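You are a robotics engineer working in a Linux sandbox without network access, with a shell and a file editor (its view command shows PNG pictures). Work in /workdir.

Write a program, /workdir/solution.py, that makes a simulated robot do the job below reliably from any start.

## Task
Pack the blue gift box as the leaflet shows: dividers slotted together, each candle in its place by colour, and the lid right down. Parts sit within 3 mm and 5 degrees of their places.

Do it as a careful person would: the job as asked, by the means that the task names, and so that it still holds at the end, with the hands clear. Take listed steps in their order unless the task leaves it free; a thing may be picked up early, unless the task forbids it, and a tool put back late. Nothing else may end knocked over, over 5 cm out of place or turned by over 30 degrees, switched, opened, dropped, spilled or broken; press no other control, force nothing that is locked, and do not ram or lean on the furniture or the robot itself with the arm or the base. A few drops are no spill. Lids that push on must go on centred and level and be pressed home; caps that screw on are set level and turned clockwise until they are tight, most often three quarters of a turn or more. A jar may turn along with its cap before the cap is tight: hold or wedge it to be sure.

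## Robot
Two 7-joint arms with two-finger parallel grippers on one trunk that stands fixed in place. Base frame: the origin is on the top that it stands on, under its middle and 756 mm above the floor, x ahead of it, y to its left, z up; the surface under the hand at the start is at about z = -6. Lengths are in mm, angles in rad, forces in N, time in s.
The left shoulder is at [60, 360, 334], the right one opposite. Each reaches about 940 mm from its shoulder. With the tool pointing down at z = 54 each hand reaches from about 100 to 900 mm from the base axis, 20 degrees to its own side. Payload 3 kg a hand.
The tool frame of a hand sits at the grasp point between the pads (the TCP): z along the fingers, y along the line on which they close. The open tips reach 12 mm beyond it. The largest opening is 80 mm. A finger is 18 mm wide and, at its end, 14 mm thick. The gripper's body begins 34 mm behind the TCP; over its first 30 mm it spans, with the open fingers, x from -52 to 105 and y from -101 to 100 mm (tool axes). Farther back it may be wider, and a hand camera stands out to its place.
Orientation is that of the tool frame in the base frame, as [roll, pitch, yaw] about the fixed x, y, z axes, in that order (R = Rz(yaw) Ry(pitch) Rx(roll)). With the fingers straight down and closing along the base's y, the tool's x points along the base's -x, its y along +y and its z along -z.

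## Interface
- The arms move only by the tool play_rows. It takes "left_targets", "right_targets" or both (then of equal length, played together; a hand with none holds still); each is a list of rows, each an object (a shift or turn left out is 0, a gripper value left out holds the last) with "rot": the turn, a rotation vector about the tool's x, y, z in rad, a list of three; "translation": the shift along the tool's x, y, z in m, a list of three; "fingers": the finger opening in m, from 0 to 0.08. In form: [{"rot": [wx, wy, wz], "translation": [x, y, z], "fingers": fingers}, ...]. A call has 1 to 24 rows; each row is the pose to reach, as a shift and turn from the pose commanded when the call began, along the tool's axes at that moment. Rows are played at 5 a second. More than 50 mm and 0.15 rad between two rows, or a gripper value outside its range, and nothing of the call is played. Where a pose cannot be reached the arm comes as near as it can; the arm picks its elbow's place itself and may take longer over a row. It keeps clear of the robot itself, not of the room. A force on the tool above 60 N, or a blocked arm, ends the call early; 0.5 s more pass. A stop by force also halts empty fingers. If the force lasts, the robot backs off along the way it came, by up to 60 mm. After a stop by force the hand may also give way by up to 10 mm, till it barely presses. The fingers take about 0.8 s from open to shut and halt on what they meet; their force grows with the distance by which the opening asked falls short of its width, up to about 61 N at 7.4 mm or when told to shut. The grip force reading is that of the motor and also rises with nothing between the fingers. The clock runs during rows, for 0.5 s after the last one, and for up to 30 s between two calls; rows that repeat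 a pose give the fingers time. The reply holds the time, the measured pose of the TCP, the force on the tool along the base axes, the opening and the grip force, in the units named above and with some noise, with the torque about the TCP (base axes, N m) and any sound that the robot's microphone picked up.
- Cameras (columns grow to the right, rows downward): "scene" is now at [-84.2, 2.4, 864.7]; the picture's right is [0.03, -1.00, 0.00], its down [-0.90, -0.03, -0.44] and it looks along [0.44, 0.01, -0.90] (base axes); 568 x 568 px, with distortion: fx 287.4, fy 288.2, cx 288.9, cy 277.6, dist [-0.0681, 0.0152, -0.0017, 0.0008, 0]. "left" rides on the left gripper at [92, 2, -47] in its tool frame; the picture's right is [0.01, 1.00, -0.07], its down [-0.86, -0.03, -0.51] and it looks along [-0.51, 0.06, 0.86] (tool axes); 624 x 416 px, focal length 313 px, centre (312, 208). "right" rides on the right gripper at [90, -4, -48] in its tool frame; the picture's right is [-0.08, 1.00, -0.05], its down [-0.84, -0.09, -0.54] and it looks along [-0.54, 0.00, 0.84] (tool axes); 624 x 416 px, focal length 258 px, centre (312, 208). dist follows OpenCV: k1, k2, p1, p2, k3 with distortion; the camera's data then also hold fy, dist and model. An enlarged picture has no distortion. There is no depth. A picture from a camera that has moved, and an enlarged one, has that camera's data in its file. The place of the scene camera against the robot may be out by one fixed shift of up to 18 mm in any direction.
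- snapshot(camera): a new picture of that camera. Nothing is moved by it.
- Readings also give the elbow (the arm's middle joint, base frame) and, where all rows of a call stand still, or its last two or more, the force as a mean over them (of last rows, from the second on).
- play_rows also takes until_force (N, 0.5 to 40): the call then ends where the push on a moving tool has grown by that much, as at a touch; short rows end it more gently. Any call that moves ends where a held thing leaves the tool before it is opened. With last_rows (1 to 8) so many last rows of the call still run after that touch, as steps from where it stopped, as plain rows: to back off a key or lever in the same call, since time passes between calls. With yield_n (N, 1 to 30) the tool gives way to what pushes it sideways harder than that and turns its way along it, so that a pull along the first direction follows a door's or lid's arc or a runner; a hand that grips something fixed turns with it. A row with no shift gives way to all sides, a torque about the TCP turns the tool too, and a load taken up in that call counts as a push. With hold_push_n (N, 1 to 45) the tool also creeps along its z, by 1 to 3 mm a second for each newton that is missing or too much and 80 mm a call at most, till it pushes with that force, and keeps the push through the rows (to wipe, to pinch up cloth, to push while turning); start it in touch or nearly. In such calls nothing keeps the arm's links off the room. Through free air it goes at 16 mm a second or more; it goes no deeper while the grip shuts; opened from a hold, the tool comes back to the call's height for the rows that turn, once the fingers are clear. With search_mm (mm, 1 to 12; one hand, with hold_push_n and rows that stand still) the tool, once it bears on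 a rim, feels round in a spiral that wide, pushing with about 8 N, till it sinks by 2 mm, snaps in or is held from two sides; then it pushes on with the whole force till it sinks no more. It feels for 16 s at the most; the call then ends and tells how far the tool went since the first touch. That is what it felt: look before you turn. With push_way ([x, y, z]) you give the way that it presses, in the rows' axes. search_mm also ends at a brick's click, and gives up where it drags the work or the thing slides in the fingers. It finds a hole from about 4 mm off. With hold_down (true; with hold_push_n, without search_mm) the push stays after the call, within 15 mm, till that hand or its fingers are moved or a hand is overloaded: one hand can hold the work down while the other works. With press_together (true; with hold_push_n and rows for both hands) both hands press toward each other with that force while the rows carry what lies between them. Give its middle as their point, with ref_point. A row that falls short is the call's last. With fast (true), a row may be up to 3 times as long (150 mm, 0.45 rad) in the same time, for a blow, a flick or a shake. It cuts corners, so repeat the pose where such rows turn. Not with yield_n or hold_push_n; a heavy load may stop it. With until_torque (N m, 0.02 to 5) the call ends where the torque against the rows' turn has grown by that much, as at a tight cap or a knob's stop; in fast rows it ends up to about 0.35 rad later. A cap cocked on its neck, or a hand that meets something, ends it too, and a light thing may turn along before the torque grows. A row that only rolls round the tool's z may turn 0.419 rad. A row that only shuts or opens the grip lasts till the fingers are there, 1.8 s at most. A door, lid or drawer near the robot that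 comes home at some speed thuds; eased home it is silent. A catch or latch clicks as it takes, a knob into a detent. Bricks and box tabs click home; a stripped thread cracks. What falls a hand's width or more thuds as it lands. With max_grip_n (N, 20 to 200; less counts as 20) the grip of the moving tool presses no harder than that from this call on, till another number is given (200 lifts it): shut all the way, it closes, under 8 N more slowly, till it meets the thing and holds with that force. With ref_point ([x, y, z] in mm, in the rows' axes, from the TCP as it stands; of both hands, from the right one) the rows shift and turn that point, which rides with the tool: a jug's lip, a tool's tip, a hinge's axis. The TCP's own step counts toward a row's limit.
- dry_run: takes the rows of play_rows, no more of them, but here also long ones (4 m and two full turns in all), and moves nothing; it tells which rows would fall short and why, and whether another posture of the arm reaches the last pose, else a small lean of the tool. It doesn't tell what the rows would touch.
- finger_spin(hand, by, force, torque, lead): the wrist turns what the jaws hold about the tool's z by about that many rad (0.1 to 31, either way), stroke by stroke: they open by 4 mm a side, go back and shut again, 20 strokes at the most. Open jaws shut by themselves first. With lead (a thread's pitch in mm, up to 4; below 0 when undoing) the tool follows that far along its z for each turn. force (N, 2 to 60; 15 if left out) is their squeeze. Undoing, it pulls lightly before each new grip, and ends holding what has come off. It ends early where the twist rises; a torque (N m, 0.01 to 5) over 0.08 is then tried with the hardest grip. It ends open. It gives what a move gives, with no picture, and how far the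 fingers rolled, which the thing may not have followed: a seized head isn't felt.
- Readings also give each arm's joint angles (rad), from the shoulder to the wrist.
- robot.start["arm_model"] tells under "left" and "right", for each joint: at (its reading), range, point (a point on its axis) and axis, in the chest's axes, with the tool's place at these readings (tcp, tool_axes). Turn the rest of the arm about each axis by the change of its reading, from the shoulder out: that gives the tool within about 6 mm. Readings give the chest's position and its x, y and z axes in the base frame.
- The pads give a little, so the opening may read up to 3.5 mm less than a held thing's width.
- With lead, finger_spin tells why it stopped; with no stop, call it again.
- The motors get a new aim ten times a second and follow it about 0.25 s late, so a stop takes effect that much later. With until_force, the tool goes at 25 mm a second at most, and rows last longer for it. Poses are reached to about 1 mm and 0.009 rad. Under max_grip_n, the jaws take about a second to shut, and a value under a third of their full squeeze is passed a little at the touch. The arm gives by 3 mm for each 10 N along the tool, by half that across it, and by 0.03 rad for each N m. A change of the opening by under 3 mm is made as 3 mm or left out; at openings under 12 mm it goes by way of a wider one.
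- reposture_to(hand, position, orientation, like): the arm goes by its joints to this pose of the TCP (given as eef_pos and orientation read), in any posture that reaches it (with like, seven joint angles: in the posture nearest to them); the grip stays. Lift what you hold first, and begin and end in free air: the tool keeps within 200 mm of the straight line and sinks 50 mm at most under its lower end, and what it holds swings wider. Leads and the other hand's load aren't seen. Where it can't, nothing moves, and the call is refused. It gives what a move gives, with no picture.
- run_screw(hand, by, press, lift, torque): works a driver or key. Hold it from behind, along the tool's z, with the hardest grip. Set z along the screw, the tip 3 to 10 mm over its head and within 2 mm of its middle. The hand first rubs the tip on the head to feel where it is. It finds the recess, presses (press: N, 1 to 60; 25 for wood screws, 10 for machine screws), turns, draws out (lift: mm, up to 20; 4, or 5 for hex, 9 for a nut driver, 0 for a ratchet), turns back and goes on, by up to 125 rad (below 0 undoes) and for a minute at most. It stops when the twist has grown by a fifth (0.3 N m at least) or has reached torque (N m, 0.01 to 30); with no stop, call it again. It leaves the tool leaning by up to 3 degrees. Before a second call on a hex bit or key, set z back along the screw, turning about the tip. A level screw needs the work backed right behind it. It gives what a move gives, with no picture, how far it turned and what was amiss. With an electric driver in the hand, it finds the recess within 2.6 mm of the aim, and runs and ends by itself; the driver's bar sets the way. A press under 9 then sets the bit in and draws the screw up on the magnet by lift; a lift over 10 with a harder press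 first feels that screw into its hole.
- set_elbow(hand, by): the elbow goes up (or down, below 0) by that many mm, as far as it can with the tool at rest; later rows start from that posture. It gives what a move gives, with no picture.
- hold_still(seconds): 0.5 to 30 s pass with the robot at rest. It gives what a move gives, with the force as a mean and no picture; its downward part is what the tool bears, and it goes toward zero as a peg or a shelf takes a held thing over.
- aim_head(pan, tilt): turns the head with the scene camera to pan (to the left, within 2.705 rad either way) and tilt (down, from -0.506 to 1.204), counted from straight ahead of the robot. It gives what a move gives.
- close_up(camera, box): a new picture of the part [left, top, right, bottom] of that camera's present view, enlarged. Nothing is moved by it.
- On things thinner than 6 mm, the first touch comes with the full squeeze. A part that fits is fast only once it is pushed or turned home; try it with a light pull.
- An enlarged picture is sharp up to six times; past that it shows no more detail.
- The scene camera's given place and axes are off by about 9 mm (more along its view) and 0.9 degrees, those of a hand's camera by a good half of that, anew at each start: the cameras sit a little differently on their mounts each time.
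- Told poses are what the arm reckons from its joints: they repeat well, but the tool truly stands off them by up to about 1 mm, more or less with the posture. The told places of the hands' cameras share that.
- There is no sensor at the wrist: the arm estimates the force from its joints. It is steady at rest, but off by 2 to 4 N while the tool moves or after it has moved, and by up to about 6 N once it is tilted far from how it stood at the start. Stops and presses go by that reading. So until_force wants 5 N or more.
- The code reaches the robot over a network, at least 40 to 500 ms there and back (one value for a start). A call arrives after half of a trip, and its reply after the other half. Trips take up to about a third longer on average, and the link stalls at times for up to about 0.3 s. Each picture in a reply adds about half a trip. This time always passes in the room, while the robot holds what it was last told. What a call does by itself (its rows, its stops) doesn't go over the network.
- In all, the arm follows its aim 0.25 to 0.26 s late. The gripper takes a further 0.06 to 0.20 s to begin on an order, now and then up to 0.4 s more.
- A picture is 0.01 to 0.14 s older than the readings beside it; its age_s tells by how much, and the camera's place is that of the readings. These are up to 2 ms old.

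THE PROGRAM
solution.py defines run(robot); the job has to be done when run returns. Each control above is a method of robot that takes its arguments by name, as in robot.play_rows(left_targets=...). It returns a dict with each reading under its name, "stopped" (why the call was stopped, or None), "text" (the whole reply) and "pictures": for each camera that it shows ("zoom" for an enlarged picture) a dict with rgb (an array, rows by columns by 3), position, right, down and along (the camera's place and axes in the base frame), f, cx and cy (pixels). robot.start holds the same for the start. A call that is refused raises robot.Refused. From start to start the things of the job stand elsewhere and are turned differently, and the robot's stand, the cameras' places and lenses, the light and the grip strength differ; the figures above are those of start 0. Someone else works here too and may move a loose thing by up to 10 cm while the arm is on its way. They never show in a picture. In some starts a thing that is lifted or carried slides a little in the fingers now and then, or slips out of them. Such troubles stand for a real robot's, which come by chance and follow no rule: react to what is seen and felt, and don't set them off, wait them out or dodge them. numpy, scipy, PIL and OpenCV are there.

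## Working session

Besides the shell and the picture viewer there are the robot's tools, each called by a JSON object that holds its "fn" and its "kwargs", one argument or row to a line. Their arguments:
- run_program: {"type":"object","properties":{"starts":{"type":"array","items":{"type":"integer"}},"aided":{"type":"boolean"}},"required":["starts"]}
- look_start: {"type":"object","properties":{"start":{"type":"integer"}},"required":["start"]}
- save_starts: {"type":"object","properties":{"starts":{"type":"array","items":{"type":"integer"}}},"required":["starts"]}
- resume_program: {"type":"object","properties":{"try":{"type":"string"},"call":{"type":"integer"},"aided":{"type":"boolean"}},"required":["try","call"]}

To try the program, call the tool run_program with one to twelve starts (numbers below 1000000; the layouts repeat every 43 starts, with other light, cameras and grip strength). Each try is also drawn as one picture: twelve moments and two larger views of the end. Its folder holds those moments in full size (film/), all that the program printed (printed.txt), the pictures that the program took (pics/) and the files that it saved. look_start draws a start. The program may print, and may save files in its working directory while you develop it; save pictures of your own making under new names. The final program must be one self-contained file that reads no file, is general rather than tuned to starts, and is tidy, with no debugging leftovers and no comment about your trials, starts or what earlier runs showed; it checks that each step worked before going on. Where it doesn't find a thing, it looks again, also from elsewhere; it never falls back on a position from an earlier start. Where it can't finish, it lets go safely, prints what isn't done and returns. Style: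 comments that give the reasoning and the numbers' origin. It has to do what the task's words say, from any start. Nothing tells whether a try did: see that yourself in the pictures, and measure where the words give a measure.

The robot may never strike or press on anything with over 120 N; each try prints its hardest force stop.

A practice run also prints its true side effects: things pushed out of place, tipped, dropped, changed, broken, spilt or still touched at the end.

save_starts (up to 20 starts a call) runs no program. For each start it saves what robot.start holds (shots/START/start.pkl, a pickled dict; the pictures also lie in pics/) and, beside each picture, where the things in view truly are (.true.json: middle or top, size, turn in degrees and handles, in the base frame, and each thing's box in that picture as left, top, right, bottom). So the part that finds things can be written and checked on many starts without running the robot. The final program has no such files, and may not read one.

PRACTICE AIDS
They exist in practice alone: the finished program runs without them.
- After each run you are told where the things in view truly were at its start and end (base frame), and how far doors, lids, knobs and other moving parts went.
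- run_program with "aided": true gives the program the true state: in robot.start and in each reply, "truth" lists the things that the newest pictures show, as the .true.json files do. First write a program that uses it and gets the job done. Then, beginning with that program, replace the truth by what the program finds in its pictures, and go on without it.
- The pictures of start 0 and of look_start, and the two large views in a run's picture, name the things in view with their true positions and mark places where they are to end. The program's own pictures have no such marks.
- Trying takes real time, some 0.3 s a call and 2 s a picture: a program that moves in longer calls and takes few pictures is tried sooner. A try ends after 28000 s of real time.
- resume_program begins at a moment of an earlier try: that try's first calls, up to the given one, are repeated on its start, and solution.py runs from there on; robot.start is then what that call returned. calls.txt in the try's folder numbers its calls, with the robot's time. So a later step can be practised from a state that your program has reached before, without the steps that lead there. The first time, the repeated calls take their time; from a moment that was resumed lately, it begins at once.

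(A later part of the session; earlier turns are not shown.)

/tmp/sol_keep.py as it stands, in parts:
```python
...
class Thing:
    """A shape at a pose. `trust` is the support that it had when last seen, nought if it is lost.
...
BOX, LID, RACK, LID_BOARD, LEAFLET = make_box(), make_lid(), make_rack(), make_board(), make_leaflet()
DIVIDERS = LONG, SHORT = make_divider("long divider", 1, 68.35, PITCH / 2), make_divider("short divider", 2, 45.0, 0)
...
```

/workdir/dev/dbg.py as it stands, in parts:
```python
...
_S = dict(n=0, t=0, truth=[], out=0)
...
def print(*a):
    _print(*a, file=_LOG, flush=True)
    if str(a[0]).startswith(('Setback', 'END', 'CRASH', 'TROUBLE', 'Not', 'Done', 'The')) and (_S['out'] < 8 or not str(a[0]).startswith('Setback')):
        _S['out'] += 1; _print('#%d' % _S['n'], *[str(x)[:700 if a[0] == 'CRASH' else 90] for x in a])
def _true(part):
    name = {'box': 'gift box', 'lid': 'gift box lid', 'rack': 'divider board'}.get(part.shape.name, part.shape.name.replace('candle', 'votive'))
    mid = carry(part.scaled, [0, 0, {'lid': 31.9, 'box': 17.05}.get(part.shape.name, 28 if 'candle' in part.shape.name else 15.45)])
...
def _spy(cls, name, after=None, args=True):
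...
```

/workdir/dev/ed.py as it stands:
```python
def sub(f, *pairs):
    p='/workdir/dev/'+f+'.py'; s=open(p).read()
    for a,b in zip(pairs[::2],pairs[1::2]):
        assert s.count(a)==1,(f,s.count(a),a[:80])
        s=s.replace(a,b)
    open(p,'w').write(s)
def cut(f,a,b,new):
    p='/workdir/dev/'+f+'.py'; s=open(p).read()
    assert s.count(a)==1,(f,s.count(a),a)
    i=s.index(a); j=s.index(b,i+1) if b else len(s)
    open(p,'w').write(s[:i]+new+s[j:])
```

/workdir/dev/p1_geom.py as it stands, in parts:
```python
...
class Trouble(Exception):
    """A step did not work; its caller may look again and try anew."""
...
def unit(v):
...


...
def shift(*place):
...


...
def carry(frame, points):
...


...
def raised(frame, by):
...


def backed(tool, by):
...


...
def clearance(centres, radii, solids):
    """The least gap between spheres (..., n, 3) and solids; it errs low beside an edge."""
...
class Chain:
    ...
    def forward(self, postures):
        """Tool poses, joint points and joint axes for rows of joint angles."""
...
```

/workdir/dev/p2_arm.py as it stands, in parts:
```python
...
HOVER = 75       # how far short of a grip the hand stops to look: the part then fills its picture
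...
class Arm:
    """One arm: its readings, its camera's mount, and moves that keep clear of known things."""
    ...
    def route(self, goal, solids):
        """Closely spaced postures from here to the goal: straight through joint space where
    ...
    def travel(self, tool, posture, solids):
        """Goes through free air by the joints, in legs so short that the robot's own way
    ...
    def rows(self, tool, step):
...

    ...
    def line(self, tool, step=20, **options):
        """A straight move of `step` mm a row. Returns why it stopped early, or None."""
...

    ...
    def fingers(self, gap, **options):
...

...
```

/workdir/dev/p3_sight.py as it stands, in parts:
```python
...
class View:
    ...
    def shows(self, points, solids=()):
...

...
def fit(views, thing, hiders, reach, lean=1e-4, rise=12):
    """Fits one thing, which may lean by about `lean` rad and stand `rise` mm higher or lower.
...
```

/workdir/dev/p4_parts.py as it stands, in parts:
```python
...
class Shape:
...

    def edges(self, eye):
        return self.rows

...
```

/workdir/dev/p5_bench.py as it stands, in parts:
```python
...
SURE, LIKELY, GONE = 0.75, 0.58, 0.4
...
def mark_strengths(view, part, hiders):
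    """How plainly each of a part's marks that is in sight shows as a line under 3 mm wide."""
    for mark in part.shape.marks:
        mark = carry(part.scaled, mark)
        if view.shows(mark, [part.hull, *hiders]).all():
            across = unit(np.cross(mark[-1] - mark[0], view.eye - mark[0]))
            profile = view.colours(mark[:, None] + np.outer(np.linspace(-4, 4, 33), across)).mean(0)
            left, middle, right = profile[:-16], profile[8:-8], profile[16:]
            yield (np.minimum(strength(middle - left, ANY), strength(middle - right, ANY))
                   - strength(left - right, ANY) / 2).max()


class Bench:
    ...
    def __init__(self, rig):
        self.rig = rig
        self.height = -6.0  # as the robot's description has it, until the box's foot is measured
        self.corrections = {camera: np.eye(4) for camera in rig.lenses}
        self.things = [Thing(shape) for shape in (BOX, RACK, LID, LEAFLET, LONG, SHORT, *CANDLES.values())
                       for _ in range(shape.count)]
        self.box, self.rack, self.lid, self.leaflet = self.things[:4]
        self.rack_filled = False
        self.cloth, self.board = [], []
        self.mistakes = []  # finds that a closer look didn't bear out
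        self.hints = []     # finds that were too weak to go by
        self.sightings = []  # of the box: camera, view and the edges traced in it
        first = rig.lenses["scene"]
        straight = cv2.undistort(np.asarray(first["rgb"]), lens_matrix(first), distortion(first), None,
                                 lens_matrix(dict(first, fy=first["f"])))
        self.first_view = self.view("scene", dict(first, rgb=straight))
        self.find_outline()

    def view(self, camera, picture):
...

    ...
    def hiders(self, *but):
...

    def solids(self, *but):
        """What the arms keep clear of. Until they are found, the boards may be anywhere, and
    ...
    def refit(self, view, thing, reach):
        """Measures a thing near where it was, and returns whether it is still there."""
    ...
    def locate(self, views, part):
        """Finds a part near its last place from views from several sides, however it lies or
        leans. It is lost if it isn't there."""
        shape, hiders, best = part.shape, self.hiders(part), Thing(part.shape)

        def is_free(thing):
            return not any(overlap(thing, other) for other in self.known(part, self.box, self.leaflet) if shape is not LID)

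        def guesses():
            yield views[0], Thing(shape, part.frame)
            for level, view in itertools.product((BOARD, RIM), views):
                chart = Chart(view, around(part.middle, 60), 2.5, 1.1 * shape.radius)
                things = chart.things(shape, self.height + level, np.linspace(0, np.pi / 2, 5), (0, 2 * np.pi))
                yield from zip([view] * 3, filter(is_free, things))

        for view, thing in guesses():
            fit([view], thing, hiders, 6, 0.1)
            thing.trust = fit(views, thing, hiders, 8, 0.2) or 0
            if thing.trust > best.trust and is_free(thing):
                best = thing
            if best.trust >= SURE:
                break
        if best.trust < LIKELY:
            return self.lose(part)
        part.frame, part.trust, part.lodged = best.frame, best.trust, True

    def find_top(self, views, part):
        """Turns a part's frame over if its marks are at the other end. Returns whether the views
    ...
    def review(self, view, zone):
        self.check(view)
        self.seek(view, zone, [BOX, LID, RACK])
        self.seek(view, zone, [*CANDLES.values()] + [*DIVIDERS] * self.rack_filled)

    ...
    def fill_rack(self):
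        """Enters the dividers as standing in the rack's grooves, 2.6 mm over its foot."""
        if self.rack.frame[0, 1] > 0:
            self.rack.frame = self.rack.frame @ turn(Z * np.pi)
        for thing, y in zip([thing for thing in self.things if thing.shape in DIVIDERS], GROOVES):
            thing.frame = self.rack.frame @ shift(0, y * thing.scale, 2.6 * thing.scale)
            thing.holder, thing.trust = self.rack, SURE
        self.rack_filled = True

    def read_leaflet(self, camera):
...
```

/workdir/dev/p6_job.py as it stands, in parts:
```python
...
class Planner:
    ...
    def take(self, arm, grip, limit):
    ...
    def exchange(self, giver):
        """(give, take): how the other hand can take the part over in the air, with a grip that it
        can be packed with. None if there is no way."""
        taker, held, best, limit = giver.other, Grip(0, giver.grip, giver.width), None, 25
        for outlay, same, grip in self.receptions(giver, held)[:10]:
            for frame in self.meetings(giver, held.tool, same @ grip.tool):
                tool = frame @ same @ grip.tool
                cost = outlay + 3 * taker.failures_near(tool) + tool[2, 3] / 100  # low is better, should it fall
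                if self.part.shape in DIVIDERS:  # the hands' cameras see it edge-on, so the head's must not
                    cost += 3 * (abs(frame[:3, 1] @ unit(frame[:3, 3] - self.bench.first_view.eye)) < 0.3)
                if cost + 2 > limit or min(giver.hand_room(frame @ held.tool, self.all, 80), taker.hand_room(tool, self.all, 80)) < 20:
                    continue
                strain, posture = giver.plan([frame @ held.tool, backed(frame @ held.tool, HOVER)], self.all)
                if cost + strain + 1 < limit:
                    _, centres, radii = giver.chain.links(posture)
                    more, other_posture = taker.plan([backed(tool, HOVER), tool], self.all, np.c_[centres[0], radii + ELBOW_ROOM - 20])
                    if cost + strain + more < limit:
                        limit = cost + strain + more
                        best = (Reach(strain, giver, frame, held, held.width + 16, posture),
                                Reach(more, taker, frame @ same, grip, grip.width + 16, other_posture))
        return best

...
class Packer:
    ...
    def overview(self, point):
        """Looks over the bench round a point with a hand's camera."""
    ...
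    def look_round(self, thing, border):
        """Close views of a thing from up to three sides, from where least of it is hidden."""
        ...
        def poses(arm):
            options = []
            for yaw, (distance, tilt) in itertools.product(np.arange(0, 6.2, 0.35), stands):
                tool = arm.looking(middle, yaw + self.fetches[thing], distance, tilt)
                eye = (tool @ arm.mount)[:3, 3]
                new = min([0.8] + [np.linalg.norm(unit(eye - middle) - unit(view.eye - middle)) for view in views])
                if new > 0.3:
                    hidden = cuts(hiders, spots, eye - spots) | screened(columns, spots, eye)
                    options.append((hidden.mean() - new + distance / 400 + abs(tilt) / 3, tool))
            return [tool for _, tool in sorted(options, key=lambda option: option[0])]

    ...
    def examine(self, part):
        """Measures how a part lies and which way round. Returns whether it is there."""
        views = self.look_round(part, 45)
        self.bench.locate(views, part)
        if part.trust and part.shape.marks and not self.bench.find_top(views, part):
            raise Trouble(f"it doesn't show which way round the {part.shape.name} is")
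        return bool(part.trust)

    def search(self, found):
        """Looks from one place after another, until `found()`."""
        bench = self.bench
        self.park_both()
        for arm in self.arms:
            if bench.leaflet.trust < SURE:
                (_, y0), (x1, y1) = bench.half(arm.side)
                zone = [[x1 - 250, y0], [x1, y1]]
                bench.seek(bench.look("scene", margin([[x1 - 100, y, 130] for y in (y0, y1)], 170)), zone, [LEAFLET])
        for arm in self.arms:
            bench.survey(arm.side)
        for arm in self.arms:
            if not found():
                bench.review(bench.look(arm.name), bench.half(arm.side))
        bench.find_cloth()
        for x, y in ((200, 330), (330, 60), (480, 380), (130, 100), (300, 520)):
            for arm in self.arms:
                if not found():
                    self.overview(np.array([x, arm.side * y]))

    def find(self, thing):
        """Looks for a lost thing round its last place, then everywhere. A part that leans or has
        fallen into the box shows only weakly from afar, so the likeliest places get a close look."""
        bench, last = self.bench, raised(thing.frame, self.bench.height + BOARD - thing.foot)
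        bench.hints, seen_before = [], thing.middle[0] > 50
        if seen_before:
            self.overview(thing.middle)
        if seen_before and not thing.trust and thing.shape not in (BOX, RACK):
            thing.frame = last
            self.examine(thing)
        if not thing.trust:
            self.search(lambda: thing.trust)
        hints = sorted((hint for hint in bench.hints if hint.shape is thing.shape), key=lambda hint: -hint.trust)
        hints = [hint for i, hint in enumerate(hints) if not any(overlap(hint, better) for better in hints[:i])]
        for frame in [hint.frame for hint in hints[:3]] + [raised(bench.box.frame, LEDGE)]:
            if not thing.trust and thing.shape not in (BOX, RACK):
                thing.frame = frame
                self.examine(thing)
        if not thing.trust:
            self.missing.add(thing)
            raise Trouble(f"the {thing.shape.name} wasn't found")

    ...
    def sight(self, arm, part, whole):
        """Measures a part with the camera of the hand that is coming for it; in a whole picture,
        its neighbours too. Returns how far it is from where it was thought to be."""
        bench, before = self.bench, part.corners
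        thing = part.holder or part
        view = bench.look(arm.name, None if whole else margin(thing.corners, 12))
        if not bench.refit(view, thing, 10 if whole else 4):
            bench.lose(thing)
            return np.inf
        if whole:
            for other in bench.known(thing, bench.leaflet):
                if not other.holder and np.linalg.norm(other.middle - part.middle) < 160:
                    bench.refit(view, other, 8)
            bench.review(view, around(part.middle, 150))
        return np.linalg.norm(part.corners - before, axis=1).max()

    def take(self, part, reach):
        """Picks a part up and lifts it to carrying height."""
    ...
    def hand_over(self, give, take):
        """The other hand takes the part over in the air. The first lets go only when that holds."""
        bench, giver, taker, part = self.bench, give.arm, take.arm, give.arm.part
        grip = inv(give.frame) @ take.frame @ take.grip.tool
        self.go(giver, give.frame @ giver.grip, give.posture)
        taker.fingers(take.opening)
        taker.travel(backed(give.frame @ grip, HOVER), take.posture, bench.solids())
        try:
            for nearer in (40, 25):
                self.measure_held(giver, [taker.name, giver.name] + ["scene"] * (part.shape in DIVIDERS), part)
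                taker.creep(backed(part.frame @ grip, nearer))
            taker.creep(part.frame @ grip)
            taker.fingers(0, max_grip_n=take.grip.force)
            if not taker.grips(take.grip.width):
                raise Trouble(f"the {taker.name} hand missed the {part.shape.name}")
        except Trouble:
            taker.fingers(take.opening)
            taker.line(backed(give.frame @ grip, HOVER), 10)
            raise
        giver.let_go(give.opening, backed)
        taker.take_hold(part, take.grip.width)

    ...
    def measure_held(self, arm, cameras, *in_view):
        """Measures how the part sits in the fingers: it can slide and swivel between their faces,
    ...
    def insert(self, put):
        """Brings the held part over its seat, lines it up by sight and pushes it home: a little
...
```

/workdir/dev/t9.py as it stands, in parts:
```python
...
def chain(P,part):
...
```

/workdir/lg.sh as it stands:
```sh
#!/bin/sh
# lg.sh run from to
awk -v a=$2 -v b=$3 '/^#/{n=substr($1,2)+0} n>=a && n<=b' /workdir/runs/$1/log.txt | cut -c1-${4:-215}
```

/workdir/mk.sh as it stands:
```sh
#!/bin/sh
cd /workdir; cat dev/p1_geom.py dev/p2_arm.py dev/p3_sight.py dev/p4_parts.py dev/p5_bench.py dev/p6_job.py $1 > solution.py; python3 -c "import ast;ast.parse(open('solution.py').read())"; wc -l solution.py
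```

```bash
cd /workdir && ./lg.sh 030_start46 125 147 170; echo; ./lg.sh 030_start47 132 268 190
```

```text
#134 t205 overview [328.6 321.2  44.3] -> None
#134 t205 find short divider@[329. 321.  44.] -> None
#140 t222 locate  -> 3 views short divider@[373. 316.   6.] 0.97 z-axis [ 0.84 -0.01  0.54] ERR[ 44.4  -5.5 -13.7] tilt 1
marks 0.045 0.045
Setback: it doesn't show which way round the short divider is.
#146 t234 locate  -> 3 views short divider@[373. 306.   6.] 0.94 z-axis [ 0.84 -0.    0.55] ERR[ 44.2 -14.8 -14.1] tilt 1
marks 0.045 0.045
Setback: it doesn't show which way round the short divider is.

#141 t249 overview [304.3 339.7  69.6] -> None
#141 t249 find short divider@[304. 340.  70.] -> None
#147 t267 locate  -> 3 views short divider@[303. 340.  23.] 0.84 z-axis [ 0.07 -0.01  1.  ] ERR[-0.6 -0.1 -0.7] tilt 0
marks 0.045 0.11097586460132135
#147 t267 fetch  -> short divider@[303. 340.  23.] left d3.0 c2.9(35 deg) w2 / NONE
#150 t274 sight left short divider@[303. 340.  23.] True -> 4.01 ERR[ 1.5  3.  -0.7] tilt 0
#153 t278 sight left short divider@[305. 343.  23.] False -> 0.38 ERR[ 1.4  2.9 -0.7] tilt 0
#158 t286 exchange  -> short divider@[304. 343. 107.] left d0.0 c1.2(50 deg) w2 / right d1.1 c2.5(96 deg) w2
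#165 t300 measure_held  -> short divider box [319.1  87.1  -3.3   0.   -0.  -73.8] grip [ 12.6   0.2   8.3 171.3   3.9  52.4] sup (None,None,0.93,0.54) gap 1.9 left ERR[-0.2 -0.9  3.2] tilt 
#169 t310 measure_held  -> short divider box [319.1  87.1  -3.3   0.   -0.  -73.8] grip [ 12.7   0.1   8.3 171.5   3.6  52.3] sup (None,None,0.93,0.56) gap 1.9 left ERR[-0.4 -1.   3.2] tilt 
#175 t328 hand_over R(left 1.2 o18) R(right 2.5 o18) -> None
#181 t338 measure_held  -> short divider box [318.9  86.   -3.4   0.   -0.  -73.9] grip [-24.2   0.1  27.8  -0.1  -0.5  -0. ] sup (0.94,0.95,0.80,0.84) gap 1.8 left ERR[-0.3 -0.6  0.2] tilt 
#184 t341 measure_held  -> short divider box [318.7  86.1  -3.2   0.   -0.  -73.9] grip [-24.2   0.1  27.8  -0.1  -0.3   0. ] sup (0.93,0.94,0.63,0.20) gap 1.8 left ERR[-0.4 -0.5  0.4] tilt 
#187 t355 lower  -> 13.9 F[-0.5 -0.5  1.4]
Setback: the short divider caught on an edge.
#193 t366 measure_held  -> short divider box [319.5  86.6  -3.    0.   -0.  -73.8] grip [-24.2   0.1  26.8  -0.1   0.3   0. ] sup (0.90,0.95,0.74,0.80) gap 1.8 left ERR[ 0.7 -0.4  0.4] tilt 
#196 t370 measure_held  -> short divider box [319.3  86.7  -3.1   0.   -0.  -73.8] grip [-24.    0.2  27.   -0.1   0.5  -0. ] sup (0.84,0.93,0.57,0.58) gap 1.8 left ERR[ 0.7 -0.2  0.3] tilt 
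#199 t383 lower  -> 14.6 F[-1.2 -1.6  2.8]
Setback: the short divider caught on an edge.
#200 t386 exchange  -> short divider@[312. 109. 107.] NONE
#201 t386 clearings short divider@[312. 109. 107.] -> ([156.  120.   -3.3],[184.    0.   -3.3],[ 240.  -412.    -3.3],[128.  -84.   -3.3])
#205 t398 lower  -> -0.2 F[-1.2 -0.7  3.7]
#208 t404 set_down right -> None
#217 t424 locate  -> 3 views short divider@[156. 121.  12.] 0.94 z-axis [-0.   -0.01  1.  ] ERR[0.3 0.  1.2] tilt 180
marks 0.0029373563685693607 0.2786098605042228
#217 t424 fetch  -> short divider@[156. 121.  12.] right d0.6 c1.3(1 deg) w2 / NONE
#224 t440 sight right short divider@[156. 121.  12.] True -> 8.17 ERR[ 7.7 -3.5  1.2] tilt 180
#227 t443 sight right short divider@[164. 117.  12.] False -> 1.66 ERR[ 6.1 -3.   1.2] tilt 180
#232 t452 exchange  -> short divider@[162. 117. 107.] right d0.0 c2.4(113 deg) w2 / left d1.1 c1.7(67 deg) w2
#239 t463 measure_held  -> short divider box [319.3  86.7  -3.3   0.   -0.  -73.8] grip [ -14.8    0.    -2.7 -180.    -0.1    0.3] sup (None,None,0.76,0.21) gap 1.8 right ERR[ 0.6  1.6 -6.1
#243 t473 measure_held  -> short divider box [319.3  86.7  -3.3   0.   -0.  -73.8] grip [ -14.8   -0.    -2.7 -179.9   -0.1    0.6] sup (None,None,0.76,0.21) gap 1.8 right ERR[ 0.6  1.8 -6.1
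#249 t490 hand_over R(right 2.4 o18) R(left 1.7 o18) -> None
#254 t498 measure_held  -> short divider box [318.7  86.9  -3.1   0.   -0.  -73.7] grip [18.9  0.4 25.6 -0.4  0.7 -0. ] sup (0.85,0.86,0.86,0.86) gap 1.9 right ERR[-0.8 -0.3  0.7] tilt 1
#257 t504 measure_held  -> short divider box [318.6  87.   -3.3   0.   -0.  -73.7] grip [19.   0.4 25.3 -0.4  0.8 -0. ] sup (0.88,0.86,0.88,0.80) gap 1.9 right ERR[-0.6 -0.1  0.3] tilt 0
#261 t514 lower  -> 0.2 F[-2.8  2.4 16.7]
miss short divider [-0.1 -0.4  1.1] 0.9
#266 t520 miss  -> 0.57 ERR[-0.7 -0.5  1.4] tilt 0 sup (0.64,0.92)
Done: the box is packed and shut.
END calls 268 sim 526 s cpu 87 s mem 256
```

```bash
cd /workdir && ./lg.sh 030_start44 61 150 170; echo; ./lg.sh 030_start45 61 110 170; echo;  ./lg.sh 030_start53 122 235 170
```

```text
#70 t142 overview [274.4 315.4  92.6] -> None
#70 t142 find long divider@[274. 315.  93.] -> None
#76 t154 locate  -> 3 views long divider@[266. 313.  30.] 0.67 z-axis [0.46 0.03 0.89] ERR[-6.7 -2.3  3.1] tilt 1
marks 0.18772044185882064 0.16788751235423097
Setback: it doesn't show which way round the long divider is.
#84 t173 locate  -> 3 views long divider@[265. 313.  29.] 0.87 z-axis [0.49 0.04 0.87] ERR[-7.7 -1.8  1.6] tilt 1
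marks 0.20864416556709112 0.11297397124773255
#84 t173 fetch  -> long divider@[265. 313.  29.] left d3.7 c4.0(37 deg) w2 / left d3.7 c1.7(23 deg) w2
#89 t184 sight left long divider@[265. 313.  29.] True -> 9.76 ERR[-8.3  7.9  1.6] tilt 1
#92 t187 sight left long divider@[265. 323.  29.] False -> 1.38 ERR[-8.1  9.2  1.6] tilt 1
Setback: the long divider isn't in the fingers.
#103 t207 overview [264.9 324.2  28.6] -> None
#103 t207 find long divider@[265. 324.  29.] -> None
#109 t216 locate  -> 3 views long divider@[268. 314.  27.] 0.84 z-axis [0.02 0.   1.  ] ERR[ 0.4 -1.  -0.5] tilt 5
marks 0.2520184517749015 0.045
#109 t216 fetch  -> long divider@[268. 314.  27.] left d2.4 c3.7(34 deg) w2 / left d2.4 c0.7(34 deg) w2
#114 t229 sight left long divider@[268. 314.  27.] True -> 3.78 ERR[ 0.1  2.7 -0.5] tilt 5
#117 t233 sight left long divider@[268. 318.  27.] False -> 2.04 ERR[-0.3  0.8 -0.5] tilt 5
#127 t250 measure_held  -> long divider box [394.   32.   -2.8   0.    0.  -58. ] grip [20.6  0.7 28.2 -0.4 34.1 -0.1] sup (0.79,0.84,1.00,0.62) gap 1.5 right ERR[-0.3  0
#130 t260 measure_held  -> long divider box [393.9  31.9  -2.5   0.    0.  -58.1] grip [20.4  0.7 28.  -0.4 33.9 -0.1] sup (0.73,0.85,1.00,0.62) gap 1.5 right ERR[-0.1  0
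#134 t278 lower  -> 0.2 F[-1.7  1.2  7.3]
miss long divider [-0.3  0.3  0.3] 0.1
#139 t284 miss  -> 0.15 ERR[-1.   0.9 -0.2] tilt 0 sup (0.68,None)
#139 t284 fetch  -> short divider@[359. 322.  27.] left d1.9 c2.6(11 deg) w2 / left d1.9 c1.1(11 deg) w2
#145 t303 sight left short divider@[359. 322.  27.] True -> 1.40 ERR[ 0.6 -0.5 -0.3] tilt 0
#148 t307 sight left short divider@[358. 322.  27.] False -> 0.21 ERR[ 0.7 -0.5 -0.3] tilt 0

#72 t122 overview [237.6 281.9  55.8] -> None
#72 t122 find long divider@[238. 282.  56.] -> None
#78 t133 locate  -> 3 views long divider@[237. 282.  27.] 0.76 z-axis [0.06 0.02 1.  ] ERR[ 0.7 -0.3  0.4] tilt 4
marks 0.4044372962923435 0.045
#78 t133 fetch  -> long divider@[237. 282.  27.] right d0.0 c1.4(3 deg) w2 / right d0.0 c0.8(0 deg) w2
#84 t146 sight right long divider@[237. 282.  27.] True -> inf ERR[ 0.7 -0.3  0.4] tilt 4
Setback: the long divider isn't where it was.
#90 t159 overview [236.7 281.7  27.4] -> None
#90 t159 find long divider@[237. 282.  27.] -> None
#100 t176 locate  -> 3 views long divider@[237. 282.  26.] 0.81 z-axis [-0.08  0.    1.  ] ERR[ 0.5 -0.4 -0.6] tilt 4
marks 0.2540673917544593 0.045
#100 t176 fetch  -> long divider@[237. 282.  26.] left d4.1 c2.0(33 deg) w2 / left d4.1 c0.5(34 deg) w2
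#104 t184 sight left long divider@[237. 282.  26.] True -> 5.63 ERR[-1.3  5.  -0.6] tilt 4
#107 t187 sight left long divider@[235. 287.  26.] False -> 1.91 ERR[-0.6  3.2 -0.6] tilt 4

#133 t258 overview [297.6 303.4  59.8] -> None
#133 t258 find short divider@[298. 303.  60.] -> None
#139 t272 locate  -> 3 views short divider@[256. 345.  18.] 0.74 z-axis [ 1.   -0.06 -0.  ] ERR[-41.1  40.7  -9.1] tilt 0
marks 0.045 0.045
Setback: it doesn't show which way round the short divider is.
#145 t289 locate  -> 3 views short divider@[298. 305.  25.] 0.88 z-axis [-0.04 -0.    1.  ] ERR[ 1.2  0.7 -1.7] tilt 0
marks 0.045 0.03998420129205354
Setback: it doesn't show which way round the short divider is.
#153 t306 locate  -> 3 views short divider@[297. 305.  26.] 0.84 z-axis [ 0.1  -0.01  1.  ] ERR[-0.3  1.3 -1. ] tilt 0
marks 0.045 0.038535137162805704
Setback: it doesn't show which way round the short divider is.
#165 t329 locate  -> 3 views short divider@[298. 305.  26.] 0.87 z-axis [ 0.06 -0.01  1.  ] ERR[ 0.7  0.6 -0.9] tilt 0
marks 0.045 0.040887644229268945
Setback: it doesn't show which way round the short divider is.
#175 t350 locate  -> 3 views short divider@[297. 305.  25.] 0.70 z-axis [ 0.03 -0.01  1.  ] ERR[ 0.1  0.8 -1.7] tilt 0
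marks 0.045 0.11589279764280673
#175 t350 fetch  -> short divider@[297. 305.  25.] left d3.0 c2.9(35 deg) w2 / NONE
#178 t363 sight left short divider@[297. 305.  25.] True -> 0.33 ERR[ 0.2  0.7 -1.7] tilt 0
#181 t367 sight left short divider@[297. 305.  25.] False -> 0.60 ERR[-0.2  0.6 -1.7] tilt 0
#186 t377 exchange  -> short divider@[297. 305. 109.] left d0.0 c1.1(50 deg) w2 / right d1.1 c2.3(96 deg) w2
#192 t389 measure_held  -> short divider box [298.1  50.2  -1.3  -0.    0.   -1. ] grip [ 12.   -0.1   8.5 171.8   0.8  52.9] sup (None,None,0.86,0.44) gap 2.3 left ERR[-
#196 t400 measure_held  -> short divider box [298.1  50.2  -1.3  -0.    0.   -1. ] grip [ 11.7   0.3   7.2 171.3   2.5  52.6] sup (None,None,0.98,0.43) gap 2.3 left ERR[-
#202 t420 hand_over R(left 1.1 o18) R(right 2.3 o18) -> None
#209 t432 measure_held  -> short divider box [298.   50.9  -1.2  -0.    0.   -0.9] grip [-23.6   0.4  31.9  -0.3   3.4   0. ] sup (0.88,0.88,None,0.85) gap 1.7 left ERR[ 
#212 t436 measure_held  -> short divider box [298.   51.   -1.3  -0.    0.   -0.9] grip [-23.7   0.4  32.   -0.2   3.2  -0. ] sup (0.84,0.87,None,0.89) gap 1.7 left ERR[-
#219 t449 lower  -> 14.5 F[-0.2 -0.5  0.8]
Setback: the short divider caught on an edge.
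#225 t457 measure_held  -> short divider box [298.1  51.3  -1.3  -0.    0.   -0.9] grip [-22.5   0.2  34.6  -0.3   6.4  -0. ] sup (0.89,0.90,None,0.85) gap 1.3 left ERR[-
#228 t461 measure_held  -> short divider box [298.2  51.2  -1.3  -0.    0.   -0.9] grip [-22.2   0.2  34.9  -0.3   6.6  -0. ] sup (0.80,0.86,None,0.85) gap 1.3 left ERR[-
#231 t469 lower  -> 14.4 F[0.  0.9 3. ]
Setback: the short divider caught on an edge.
#232 t472 exchange  -> short divider@[275.  51. 108.] NONE
#233 t472 clearings short divider@[275.  51. 108.] -> ([144.  120.   -1.3],[532.  276.   -1.3],[536.  376.   -1.3],[156.  -44.   -1.3])
```

```bash
cd /workdir && python3 - <<'E'
import sys; sys.path.insert(0,'/workdir/dev')
from ed import *
sub('p5_bench', '''        self.rack_filled = False
''', '''        self.grooves = {}  # each divider's pose in the rack's frame
''', '''[*DIVIDERS] * self.rack_filled)''', '''[*DIVIDERS] * bool(self.grooves))''',
'''            thing.frame = self.rack.frame @ shift(0, y * thing.scale, 2.6 * thing.scale)
            thing.holder, thing.trust = self.rack, SURE
        self.rack_filled = True
''', '''            self.grooves[thing] = shift(0, y * thing.scale, 2.6 * thing.scale)
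            thing.frame, thing.holder, thing.trust = self.rack.frame @ self.grooves[thing], self.rack, SURE
''', '''        mark = carry(part.scaled, mark)
        if view.shows(mark, [part.hull, *hiders]).all():
''', '''        mark = carry(part.scaled, mark)
        if view.shows(mark, [part.hull, *hiders]).all() and not part.edge_on(view.eye):
''', '''        def guesses():
            yield views[0], Thing(shape, part.frame)
''', '''        def is_sunk(thing):
            grooved = shape in DIVIDERS and abs(thing.frame[:3, 1] @ self.rack.frame[:3, 1]) > 0.98
            return not grooved and clearance(carry(thing.scaled, shape.rows[:, :3]), 0, hiders) < -3

        def guesses():
            yield views[0], Thing(shape, part.frame)
''', '''            if thing.trust > best.trust and is_free(thing):''', '''            if thing.trust > best.trust and is_free(thing) and not is_sunk(thing):''')
sub('p4_parts', '''    def edges(self, eye):
        """Its edges in its own frame.''', '''    def edge_on(self, eye):
        """Whether it is a divider whose face hardly shows from there."""
        return self.shape in DIVIDERS and abs(self.frame[:3, 1] @ unit(eye - self.middle)) < 0.3

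    def edges(self, eye):
        """Its edges in its own frame.''')
sub('p6_job', '''                if self.part.shape in DIVIDERS:  # the hands' cameras see it edge-on, so the head's must not
                    cost += 3 * (abs(frame[:3, 1] @ unit(frame[:3, 3] - self.bench.first_view.eye)) < 0.3)
''', '''                cost += 3 * Thing(self.part.shape, frame).edge_on(self.bench.first_view.eye)
''', '''                    options.append((hidden.mean() - new + distance / 400 + abs(tilt) / 3, tool))
''', '''                    options.append((hidden.mean() + thing.edge_on(eye) / 2 - new + distance / 400 + abs(tilt) / 3, tool))
''', '''        if part.trust and part.shape.marks and not self.bench.find_top(views, part):
''', '''        if part.trust and part.shape.marks and not self.bench.find_top(views, part) and self.fetches[part] < 4:
''', '''        """Measures how a part lies and which way round. Returns whether it is there."""
''', '''        """Measures how a part lies and which way round; after three tries the likelier way has to
        do. Returns whether it is there."""
''', '''    def search(self, found):
''', '''    def check_groove(self, part):
        """A divider that slips as it is lifted falls straight back into its groove."""
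        bench = self.bench
        guess = Thing(part.shape, bench.rack.frame @ bench.grooves[part])
        trust = fit(self.look_round(guess, 30), guess, bench.hiders(), 4, 0.05, 1) or 0
        if trust >= LIKELY:
            part.frame, part.holder, part.trust = guess.frame, bench.rack, trust

    def search(self, found):
''', '''        if seen_before:
            self.overview(thing.middle)
''', '''        if thing.shape in DIVIDERS and np.linalg.norm((thing.middle - bench.rack.middle)[:2]) < RACK.radius:
            self.check_groove(thing)
        if seen_before and not thing.trust:
            self.overview(thing.middle)
''', '''        if not bench.refit(view, thing, 10 if whole else 4):
''', '''        if not (thing.edge_on(view.eye) or bench.refit(view, thing, 10 if whole else 4)):
''', '''                self.measure_held(giver, [taker.name, giver.name] + ["scene"] * (part.shape in DIVIDERS), part)
''', '''                self.measure_held(giver, cameras, part)
''', '''        taker.travel(backed(give.frame @ grip, HOVER), take.posture, bench.solids())
''', '''        taker.travel(backed(give.frame @ grip, HOVER), take.posture, bench.solids())
        cameras = [taker.name, giver.name] + ["scene"] * (part.shape in DIVIDERS)  # the hands see a divider edge-on
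''')
E
cat >> dev/dbg.py <<'E'
_spy(Packer, 'check_groove', lambda s, r, part: '%.2f' % part.trust + _true(part))
E
cat > dev/fault1.py <<'E'


# dev only: a divider is let fall once, to exercise the recovery
_lift, _hop = Arm.lift, Arm.hop
def _rng(arm): return np.random.default_rng(int(abs(arm.rig.robot.start['left_eef_pos'][0]) * 10))
def _drop(self): self.fingers(self.gap + 12); self.fingers(0)
def _lift2(self, height):
    rng = _rng(self)
    nth, h = rng.integers(*_RANGE), rng.uniform(20, 80)
    _S['lifts'] = _S.get('lifts', -1) + 1
    if _S['lifts'] == nth:
        mode = _MODES[rng.integers(len(_MODES))]
        print('The FAULT', self.part.shape.name, nth, round(h), mode)
        if mode == 'lift': self.line(raised(self.aim, h), 8); _drop(self)
        else: _S['drop'] = 1 if mode == 'box' else h / 100
    _lift(self, height)
Arm.lift = _lift2
_travel = Arm.travel
def _travel2(self, tool, posture, solids):
    if self.part and _S.get('drop'):
        path = self.route(posture, solids); q = path[int(_S.pop('drop') * (len(path) - 1))]
        _travel(self, self.chain.forward(q)[0][0], q, solids); _drop(self)
        raise Trouble('the held thing left the tool')
    _travel(self, tool, posture, solids)
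Arm.travel = _travel2
_due = Packer.advance
def _adv(self):
    if _RANGE[1] <= 3 and self.steps and all(s.checked for s in self.steps[:3]): self.steps = self.steps[:3]; return
    return _due(self)
Packer.advance = _adv
_RANGE, _MODES = (0, 3), ['lift', 'way', 'way']
E
./mk.sh "dev/dbg.py dev/fault1.py"
```

```text
2331 solution.py
```

{"fn": "run_program", "kwargs": {
  "starts": [44,45,46,47,52,53],
  "aided": true
}}

```text
start 44: the program ran to its end; ended at 314 s after 167 calls; force stops 0; side effects: none; picture: runs/031_start44/film.png
truly, at the start (base frame, mm): gift box middle [394.0, 32.0, 15.0], turned -58.0 degrees; long divider middle [273.0, 316.0, 27.0], turned 94.0 degrees; short divider middle [318.0, 319.0, 27.0], turned 94.0 degrees; short divider middle [363.0, 322.0, 27.0], turned 94.0 degrees; purple votive middle [195.0, -197.0, 26.0], turned -137.0 degrees; cream votive middle [485.0, 259.0, 37.0], turned -37.0 degrees; yellow votive middle [285.0, -371.0, 37.0], turned -137.0 degrees; yellow votive middle [249.0, -317.0, 37.0], turned -3.0 degrees; cream votive middle [443.0, 234.0, 37.0], turned -136.0 degrees; purple votive middle [367.0, 194.0, 37.0], turned -94.0 degrees; gift box lid middle [450.0, -268.0, 40.0], turned 114.0 degrees; gift box leaflet middle [646.0, -338.0, 129.0], turned -88.0 degrees; yellow t-shirt middle [634.0, 63.0, 42.0], its own corners (two of the hem, then the upper outer ends) [[535.0, 102.0, -2.0], [567.0, 85.0, -2.0], [539.0, 20.0, 27.0], [540.0, 34.0, 1.0]], the middle of its top edge [694.0, 44.0, 75.0], 12% lying open; lid board middle [380.0, -287.0, 2.0], turned -88.0 degrees; divider board middle [358.0, 321.0, 8.0], turned -86.0 degrees
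truly, at the end (base frame, mm): gift box middle [395.0, 33.0, 15.0], turned -58.0 degrees; long divider middle [396.0, 32.0, 16.0], turned 122.0 degrees; short divider middle [383.0, 53.0, 16.0], turned 32.0 degrees; short divider middle [408.0, 12.0, 16.0], turned 32.0 degrees; purple votive middle [195.0, -197.0, 26.0], turned -137.0 degrees; cream votive middle [486.0, 259.0, 37.0], turned -37.0 degrees; yellow votive middle [285.0, -371.0, 37.0], turned -137.0 degrees; yellow votive middle [249.0, -317.0, 37.0], turned -3.0 degrees; cream votive middle [443.0, 234.0, 37.0], turned -136.0 degrees; purple votive middle [367.0, 194.0, 37.0], turned -94.0 degrees; gift box lid middle [450.0, -268.0, 40.0], turned 114.0 degrees; divider board middle [358.0, 321.0, 8.0], turned -87.0 degrees; lid board middle [380.0, -287.0, 2.0], turned -88.0 degrees; gift box leaflet middle [646.0, -338.0, 129.0], turned -88.0 degrees
#61 The FAULT long divider 0 65 lift
#64 Setback: the long divider isn't in the fingers.
#167 Done: the box is packed and shut.
#167 END calls 167 sim 314 s cpu 41 s mem 280

start 45: the program ran to its end; ended at 298 s after 175 calls; force stops 0; side effects: none; picture: runs/031_start45/film.png
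truly, at the start (base frame, mm): gift box middle [381.0, 7.0, 16.0], turned 49.0 degrees; long divider middle [238.0, 282.0, 27.0], turned 109.0 degrees; short divider middle [278.0, 297.0, 27.0], turned 110.0 degrees; short divider middle [319.0, 311.0, 27.0], turned 109.0 degrees; cream votive middle [372.0, 346.0, 37.0], turned 91.0 degrees; purple votive middle [387.0, 226.0, 37.0], turned 48.0 degrees; yellow votive middle [306.0, -162.0, 36.0], turned 139.0 degrees; yellow votive middle [176.0, -241.0, 26.0], turned -102.0 degrees; purple votive middle [270.0, -215.0, 36.0], turned -49.0 degrees; cream votive middle [401.0, 423.0, 37.0], turned 79.0 degrees; gift box lid middle [406.0, -222.0, 40.0], turned -98.0 degrees; yellow t-shirt middle [600.0, 95.0, 44.0], its own corners (two of the hem, then the upper outer ends) [[500.0, 128.0, 0.0], [532.0, 113.0, 0.0], [507.0, 47.0, 29.0], [507.0, 61.0, 2.0]], the middle of its top edge [660.0, 78.0, 77.0], 12% lying open; gift box leaflet middle [637.0, -318.0, 131.0], turned -85.0 degrees; divider board middle [315.0, 309.0, 9.0], turned -71.0 degrees; lid board middle [381.0, -278.0, 3.0], turned -84.0 degrees
truly, at the end (base frame, mm): gift box middle [382.0, 6.0, 16.0], turned 49.0 degrees; long divider middle [383.0, 6.0, 17.0], turned 50.0 degrees; short divider middle [367.0, -12.0, 17.0], turned 139.0 degrees; short divider middle [398.0, 24.0, 17.0], turned 139.0 degrees; cream votive middle [372.0, 346.0, 37.0], turned 91.0 degrees; purple votive middle [387.0, 226.0, 37.0], turned 48.0 degrees; yellow votive middle [306.0, -162.0, 36.0], turned 139.0 degrees; yellow votive middle [176.0, -241.0, 26.0], turned -102.0 degrees; purple votive middle [270.0, -215.0, 36.0], turned -49.0 degrees; cream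 votive middle [401.0, 423.0, 37.0], turned 79.0 degrees; gift box lid middle [406.0, -222.0, 40.0], turned -98.0 degrees; divider board middle [315.0, 309.0, 9.0], turned -71.0 degrees; lid board middle [381.0, -278.0, 3.0], turned -84.0 degrees; gift box leaflet middle [637.0, -318.0, 131.0], turned -85.0 degrees
#61 The FAULT long divider 0 28 lift
#64 Setback: the long divider isn't in the fingers.
#175 Done: the box is packed and shut.
#175 END calls 175 sim 298 s cpu 51 s mem 275

start 46: the program ran to its end; ended at 276 s after 176 calls; force stops 0; side effects: none; picture: runs/031_start46/film.png
truly, at the start (base frame, mm): gift box middle [414.0, 16.0, 8.0], turned -94.0 degrees; long divider middle [285.0, 322.0, 20.0], turned 90.0 degrees; short divider middle [329.0, 322.0, 20.0], turned 90.0 degrees; short divider middle [372.0, 322.0, 20.0], turned 90.0 degrees; purple votive middle [402.0, 215.0, 30.0], turned -38.0 degrees; cream votive middle [348.0, 445.0, 30.0], turned 84.0 degrees; yellow votive middle [274.0, -362.0, 30.0], turned -151.0 degrees; yellow votive middle [213.0, -148.0, 19.0], turned 110.0 degrees; cream votive middle [213.0, -227.0, 19.0], turned -63.0 degrees; purple votive middle [434.0, 423.0, 30.0], turned 147.0 degrees; gift box lid middle [454.0, -239.0, 33.0], turned -74.0 degrees; gift box leaflet middle [657.0, -286.0, 123.0], turned -86.0 degrees; lid board middle [390.0, -261.0, -4.0], turned -89.0 degrees; yellow t-shirt middle [630.0, 114.0, 37.0], its own corners (two of the hem, then the upper outer ends) [[530.0, 149.0, -8.0], [562.0, 134.0, -8.0], [536.0, 68.0, 21.0], [537.0, 82.0, -5.0]], the middle of its top edge [690.0, 97.0, 69.0], 12% lying open; divider board middle [368.0, 322.0, 2.0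], turned -90.0 degrees
truly, at the end (base frame, mm): gift box middle [415.0, 16.0, 8.0], turned -94.0 degrees; long divider middle [415.0, 16.0, 9.0], turned 86.0 degrees; short divider middle [417.0, 39.0, 9.0], turned 176.0 degrees; short divider middle [413.0, -7.0, 9.0], turned -4.0 degrees; purple votive middle [401.0, 215.0, 30.0], turned -38.0 degrees; cream votive middle [348.0, 445.0, 30.0], turned 84.0 degrees; yellow votive middle [274.0, -362.0, 30.0], turned -151.0 degrees; yellow votive middle [213.0, -148.0, 19.0], turned 110.0 degrees; cream votive middle [213.0, -227.0, 19.0], turned -63.0 degrees; purple votive middle [434.0, 423.0, 30.0], turned 147.0 degrees; gift box lid middle [454.0, -239.0, 33.0], turned -74.0 degrees; divider board middle [367.0, 322.0, 2.0], turned -90.0 degrees; lid board middle [390.0, -261.0, -4.0], turned -89.0 degrees
#131 The FAULT short divider 2 24 lift
#134 Setback: the short divider isn't in the fingers.
#176 Done: the box is packed and shut.
#176 END calls 176 sim 276 s cpu 43 s mem 268

start 47: the program ran to its end; ended at 559 s after 276 calls; force stops 0; side effects: none; picture: runs/031_start47/film.png
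truly, at the start (base frame, mm): gift box middle [319.0, 87.0, 13.0], turned -74.0 degrees; long divider middle [261.0, 342.0, 24.0], turned 87.0 degrees; short divider middle [304.0, 340.0, 24.0], turned 87.0 degrees; short divider middle [346.0, 337.0, 24.0], turned 87.0 degrees; purple votive middle [201.0, -212.0, 34.0], turned 131.0 degrees; cream votive middle [452.0, 404.0, 34.0], turned -40.0 degrees; yellow votive middle [455.0, 322.0, 34.0], turned -173.0 degrees; yellow votive middle [210.0, -128.0, 34.0], turned 71.0 degrees; cream votive middle [199.0, -285.0, 34.0], turned 145.0 degrees; purple votive middle [304.0, 232.0, 34.0], turned 89.0 degrees; gift box lid middle [372.0, -245.0, 38.0], turned 15.0 degrees; gift box leaflet middle [590.0, -314.0, 128.0], turned -94.0 degrees; yellow t-shirt middle [613.0, 104.0, 41.0], its own corners (two of the hem, then the upper outer ends) [[517.0, 150.0, -3.0], [548.0, 131.0, -3.0], [514.0, 69.0, 26.0], [516.0, 83.0, -1.0]], the middle of its top edge [670.0, 80.0, 74.0], 12% lying open; lid board middle [327.0, -224.0, 1.0], turned -95.0 degrees; divider board middle [342.0, 338.0, 6.0], turned -93.0 degrees
truly, at the end (base frame, mm): gift box middle [319.0, 87.0, 13.0], turned -74.0 degrees; long divider middle [319.0, 87.0, 14.0], turned -74.0 degrees; short divider middle [339.0, 263.0, 52.0], turned 59.0 degrees; short divider middle [325.0, 64.0, 14.0], turned -164.0 degrees; purple votive middle [201.0, -212.0, 34.0], turned 131.0 degrees; cream votive middle [452.0, 404.0, 34.0], turned -41.0 degrees; yellow votive middle [455.0, 322.0, 34.0], turned -173.0 degrees; yellow votive middle [210.0, -128.0, 34.0], turned 71.0 degrees; cream votive middle [199.0, -285.0, 34.0], turned 145.0 degrees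; purple votive middle [304.0, 232.0, 34.0], turned 89.0 degrees; gift box lid middle [372.0, -245.0, 38.0], turned 15.0 degrees; divider board middle [342.0, 338.0, 6.0], turned -93.0 degrees; gift box leaflet middle [590.0, -314.0, 128.0], turned -94.0 degrees; lid board middle [327.0, -224.0, 1.0], turned -95.0 degrees
#130 The FAULT short divider 2 45 way
#134 Setback: the held thing left the tool.
#152 Setback: it doesn't show which way round the short divider is.
#158 Setback: the short divider isn't where it was.
#174 Setback: the short divider isn't where it was.
#191 Setback: no grip on the short divider is within reach.
#201 Setback: the short divider isn't where it was.
#209 Setback: no grip on the short divider is within reach.
#276 Not done: short divider, yellow candle, cream candle, purple candle, purple candle, cream 
#276 END calls 276 sim 559 s cpu 90 s mem 258

start 52: the program ran to its end; ended at 354 s after 195 calls; force stops 0; side effects: none; picture: runs/031_start52/film.png
truly, at the start (base frame, mm): gift box middle [411.0, 175.0, 13.0], turned 153.0 degrees; long divider middle [256.0, 425.0, 24.0], turned 89.0 degrees; short divider middle [298.0, 424.0, 24.0], turned 89.0 degrees; short divider middle [340.0, 423.0, 24.0], turned 89.0 degrees; purple votive middle [283.0, -97.0, 34.0], turned 16.0 degrees; cream votive middle [492.0, 456.0, 23.0], turned 92.0 degrees; yellow votive middle [398.0, 514.0, 33.0], turned 83.0 degrees; yellow votive middle [158.0, -67.0, 23.0], turned -101.0 degrees; cream votive middle [197.0, -254.0, 34.0], turned 78.0 degrees; purple votive middle [402.0, 419.0, 33.0], turned 4.0 degrees; gift box lid middle [395.0, -153.0, 38.0], turned 119.0 degrees; gift box leaflet middle [588.0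, -212.0, 129.0], turned -92.0 degrees; yellow t-shirt middle [613.0, 159.0, 42.0], its own corners (two of the hem, then the upper outer ends) [[517.0, 206.0, -2.0], [548.0, 186.0, -3.0], [514.0, 124.0, 26.0], [516.0, 138.0, 0.0]], the middle of its top edge [670.0, 135.0, 75.0], 12% lying open; divider board middle [335.0, 423.0, 7.0], turned -91.0 degrees; lid board middle [330.0, -169.0, 2.0], turned -93.0 degrees
truly, at the end (base frame, mm): gift box middle [411.0, 174.0, 13.0], turned 152.0 degrees; long divider middle [411.0, 174.0, 14.0], turned -28.0 degrees; short divider middle [391.0, 185.0, 14.0], turned 62.0 degrees; short divider middle [431.0, 163.0, 14.0], turned -117.0 degrees; purple votive middle [283.0, -97.0, 34.0], turned 16.0 degrees; cream votive middle [492.0, 456.0, 23.0], turned 92.0 degrees; yellow votive middle [398.0, 514.0, 33.0], turned 83.0 degrees; yellow votive middle [158.0, -67.0, 23.0], turned -101.0 degrees; cream votive middle [197.0, -254.0, 34.0], turned 78.0 degrees; purple votive middle [402.0, 419.0, 33.0], turned 4.0 degrees; gift box lid middle [395.0, -153.0, 38.0], turned 119.0 degrees; divider board middle [335.0, 423.0, 7.0], turned -91.0 degrees
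#129 The FAULT short divider 2 78 way
#133 Setback: the held thing left the tool.
#195 Done: the box is packed and shut.
#195 END calls 195 sim 354 s cpu 79 s mem 278

start 53: the program ran to its end; ended at 564 s after 243 calls; force stops 0; side effects: none; picture: runs/031_start53/film.png
truly, at the start (base frame, mm): gift box middle [298.0, 51.0, 15.0], turned 179.0 degrees; long divider middle [254.0, 306.0, 27.0], turned 87.0 degrees; short divider middle [296.0, 303.0, 27.0], turned 87.0 degrees; short divider middle [339.0, 301.0, 27.0], turned 87.0 degrees; cream votive middle [286.0, 183.0, 36.0], turned 147.0 degrees; purple votive middle [237.0, -138.0, 37.0], turned -84.0 degrees; yellow votive middle [388.0, 202.0, 36.0], turned 68.0 degrees; yellow votive middle [188.0, -337.0, 37.0], turned -42.0 degrees; purple votive middle [351.0, 407.0, 36.0], turned 47.0 degrees; cream votive middle [160.0, -148.0, 26.0], turned 131.0 degrees; gift box lid middle [356.0, -281.0, 41.0], turned 97.0 degrees; yellow t-shirt middle [592.0, 83.0, 44.0], its own corners (two of the hem, then the upper outer ends) [[494.0, 125.0, 0.0], [525.0, 107.0, 0.0], [494.0, 44.0, 29.0], [496.0, 57.0, 2.0]], the middle of its top edge [650.0, 61.0, 77.0], 12% lying open; divider board middle [334.0, 301.0, 9.0], turned -93.0 degrees; gift box leaflet middle [588.0, -319.0, 131.0], turned -90.0 degrees
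truly, at the end (base frame, mm): gift box middle [298.0, 51.0, 15.0], turned 179.0 degrees; long divider middle [298.0, 51.0, 16.0], turned -1.0 degrees; short divider middle [322.0, 231.0, 21.0], turned 89.0 degrees; short divider middle [321.0, 50.0, 16.0], turned 89.0 degrees; cream votive middle [287.0, 183.0, 36.0], turned 147.0 degrees; purple votive middle [237.0, -138.0, 37.0], turned -84.0 degrees; yellow votive middle [389.0, 202.0, 36.0], turned 68.0 degrees; yellow votive middle [188.0, -337.0, 37.0], turned -42.0 degrees; purple votive middle [351.0, 407.0, 36.0], turned 47.0 degrees; cream votive middle [160.0, -148.0, 26.0], turned 131.0 degrees; gift box lid middle [356.0, -281.0, 41.0], turned 97.0 degrees; divider board middle [334.0, 301.0, 9.0], turned -93.0 degrees; gift box leaflet middle [588.0, -319.0, 131.0], turned -90.0 degrees; lid board middle [327.0, -245.0, 4.0], turned -92.0 degrees
#128 The FAULT short divider 2 33 way
#132 Setback: the held thing left the tool.
#163 Setback: the short divider isn't in the fingers.
#182 Setback: it doesn't show which way round the short divider is.
#189 Setback: no grip on the short divider is within reach.
#195 Setback: no grip on the short divider is within reach.
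#201 Setback: no grip on the short divider is within reach.
#207 Setback: no grip on the short divider is within reach.
#243 Not done: short divider, yellow candle, purple candle, cream candle, cream candle, purple 
#243 END calls 243 sim 564 s cpu 72 s mem 253
```

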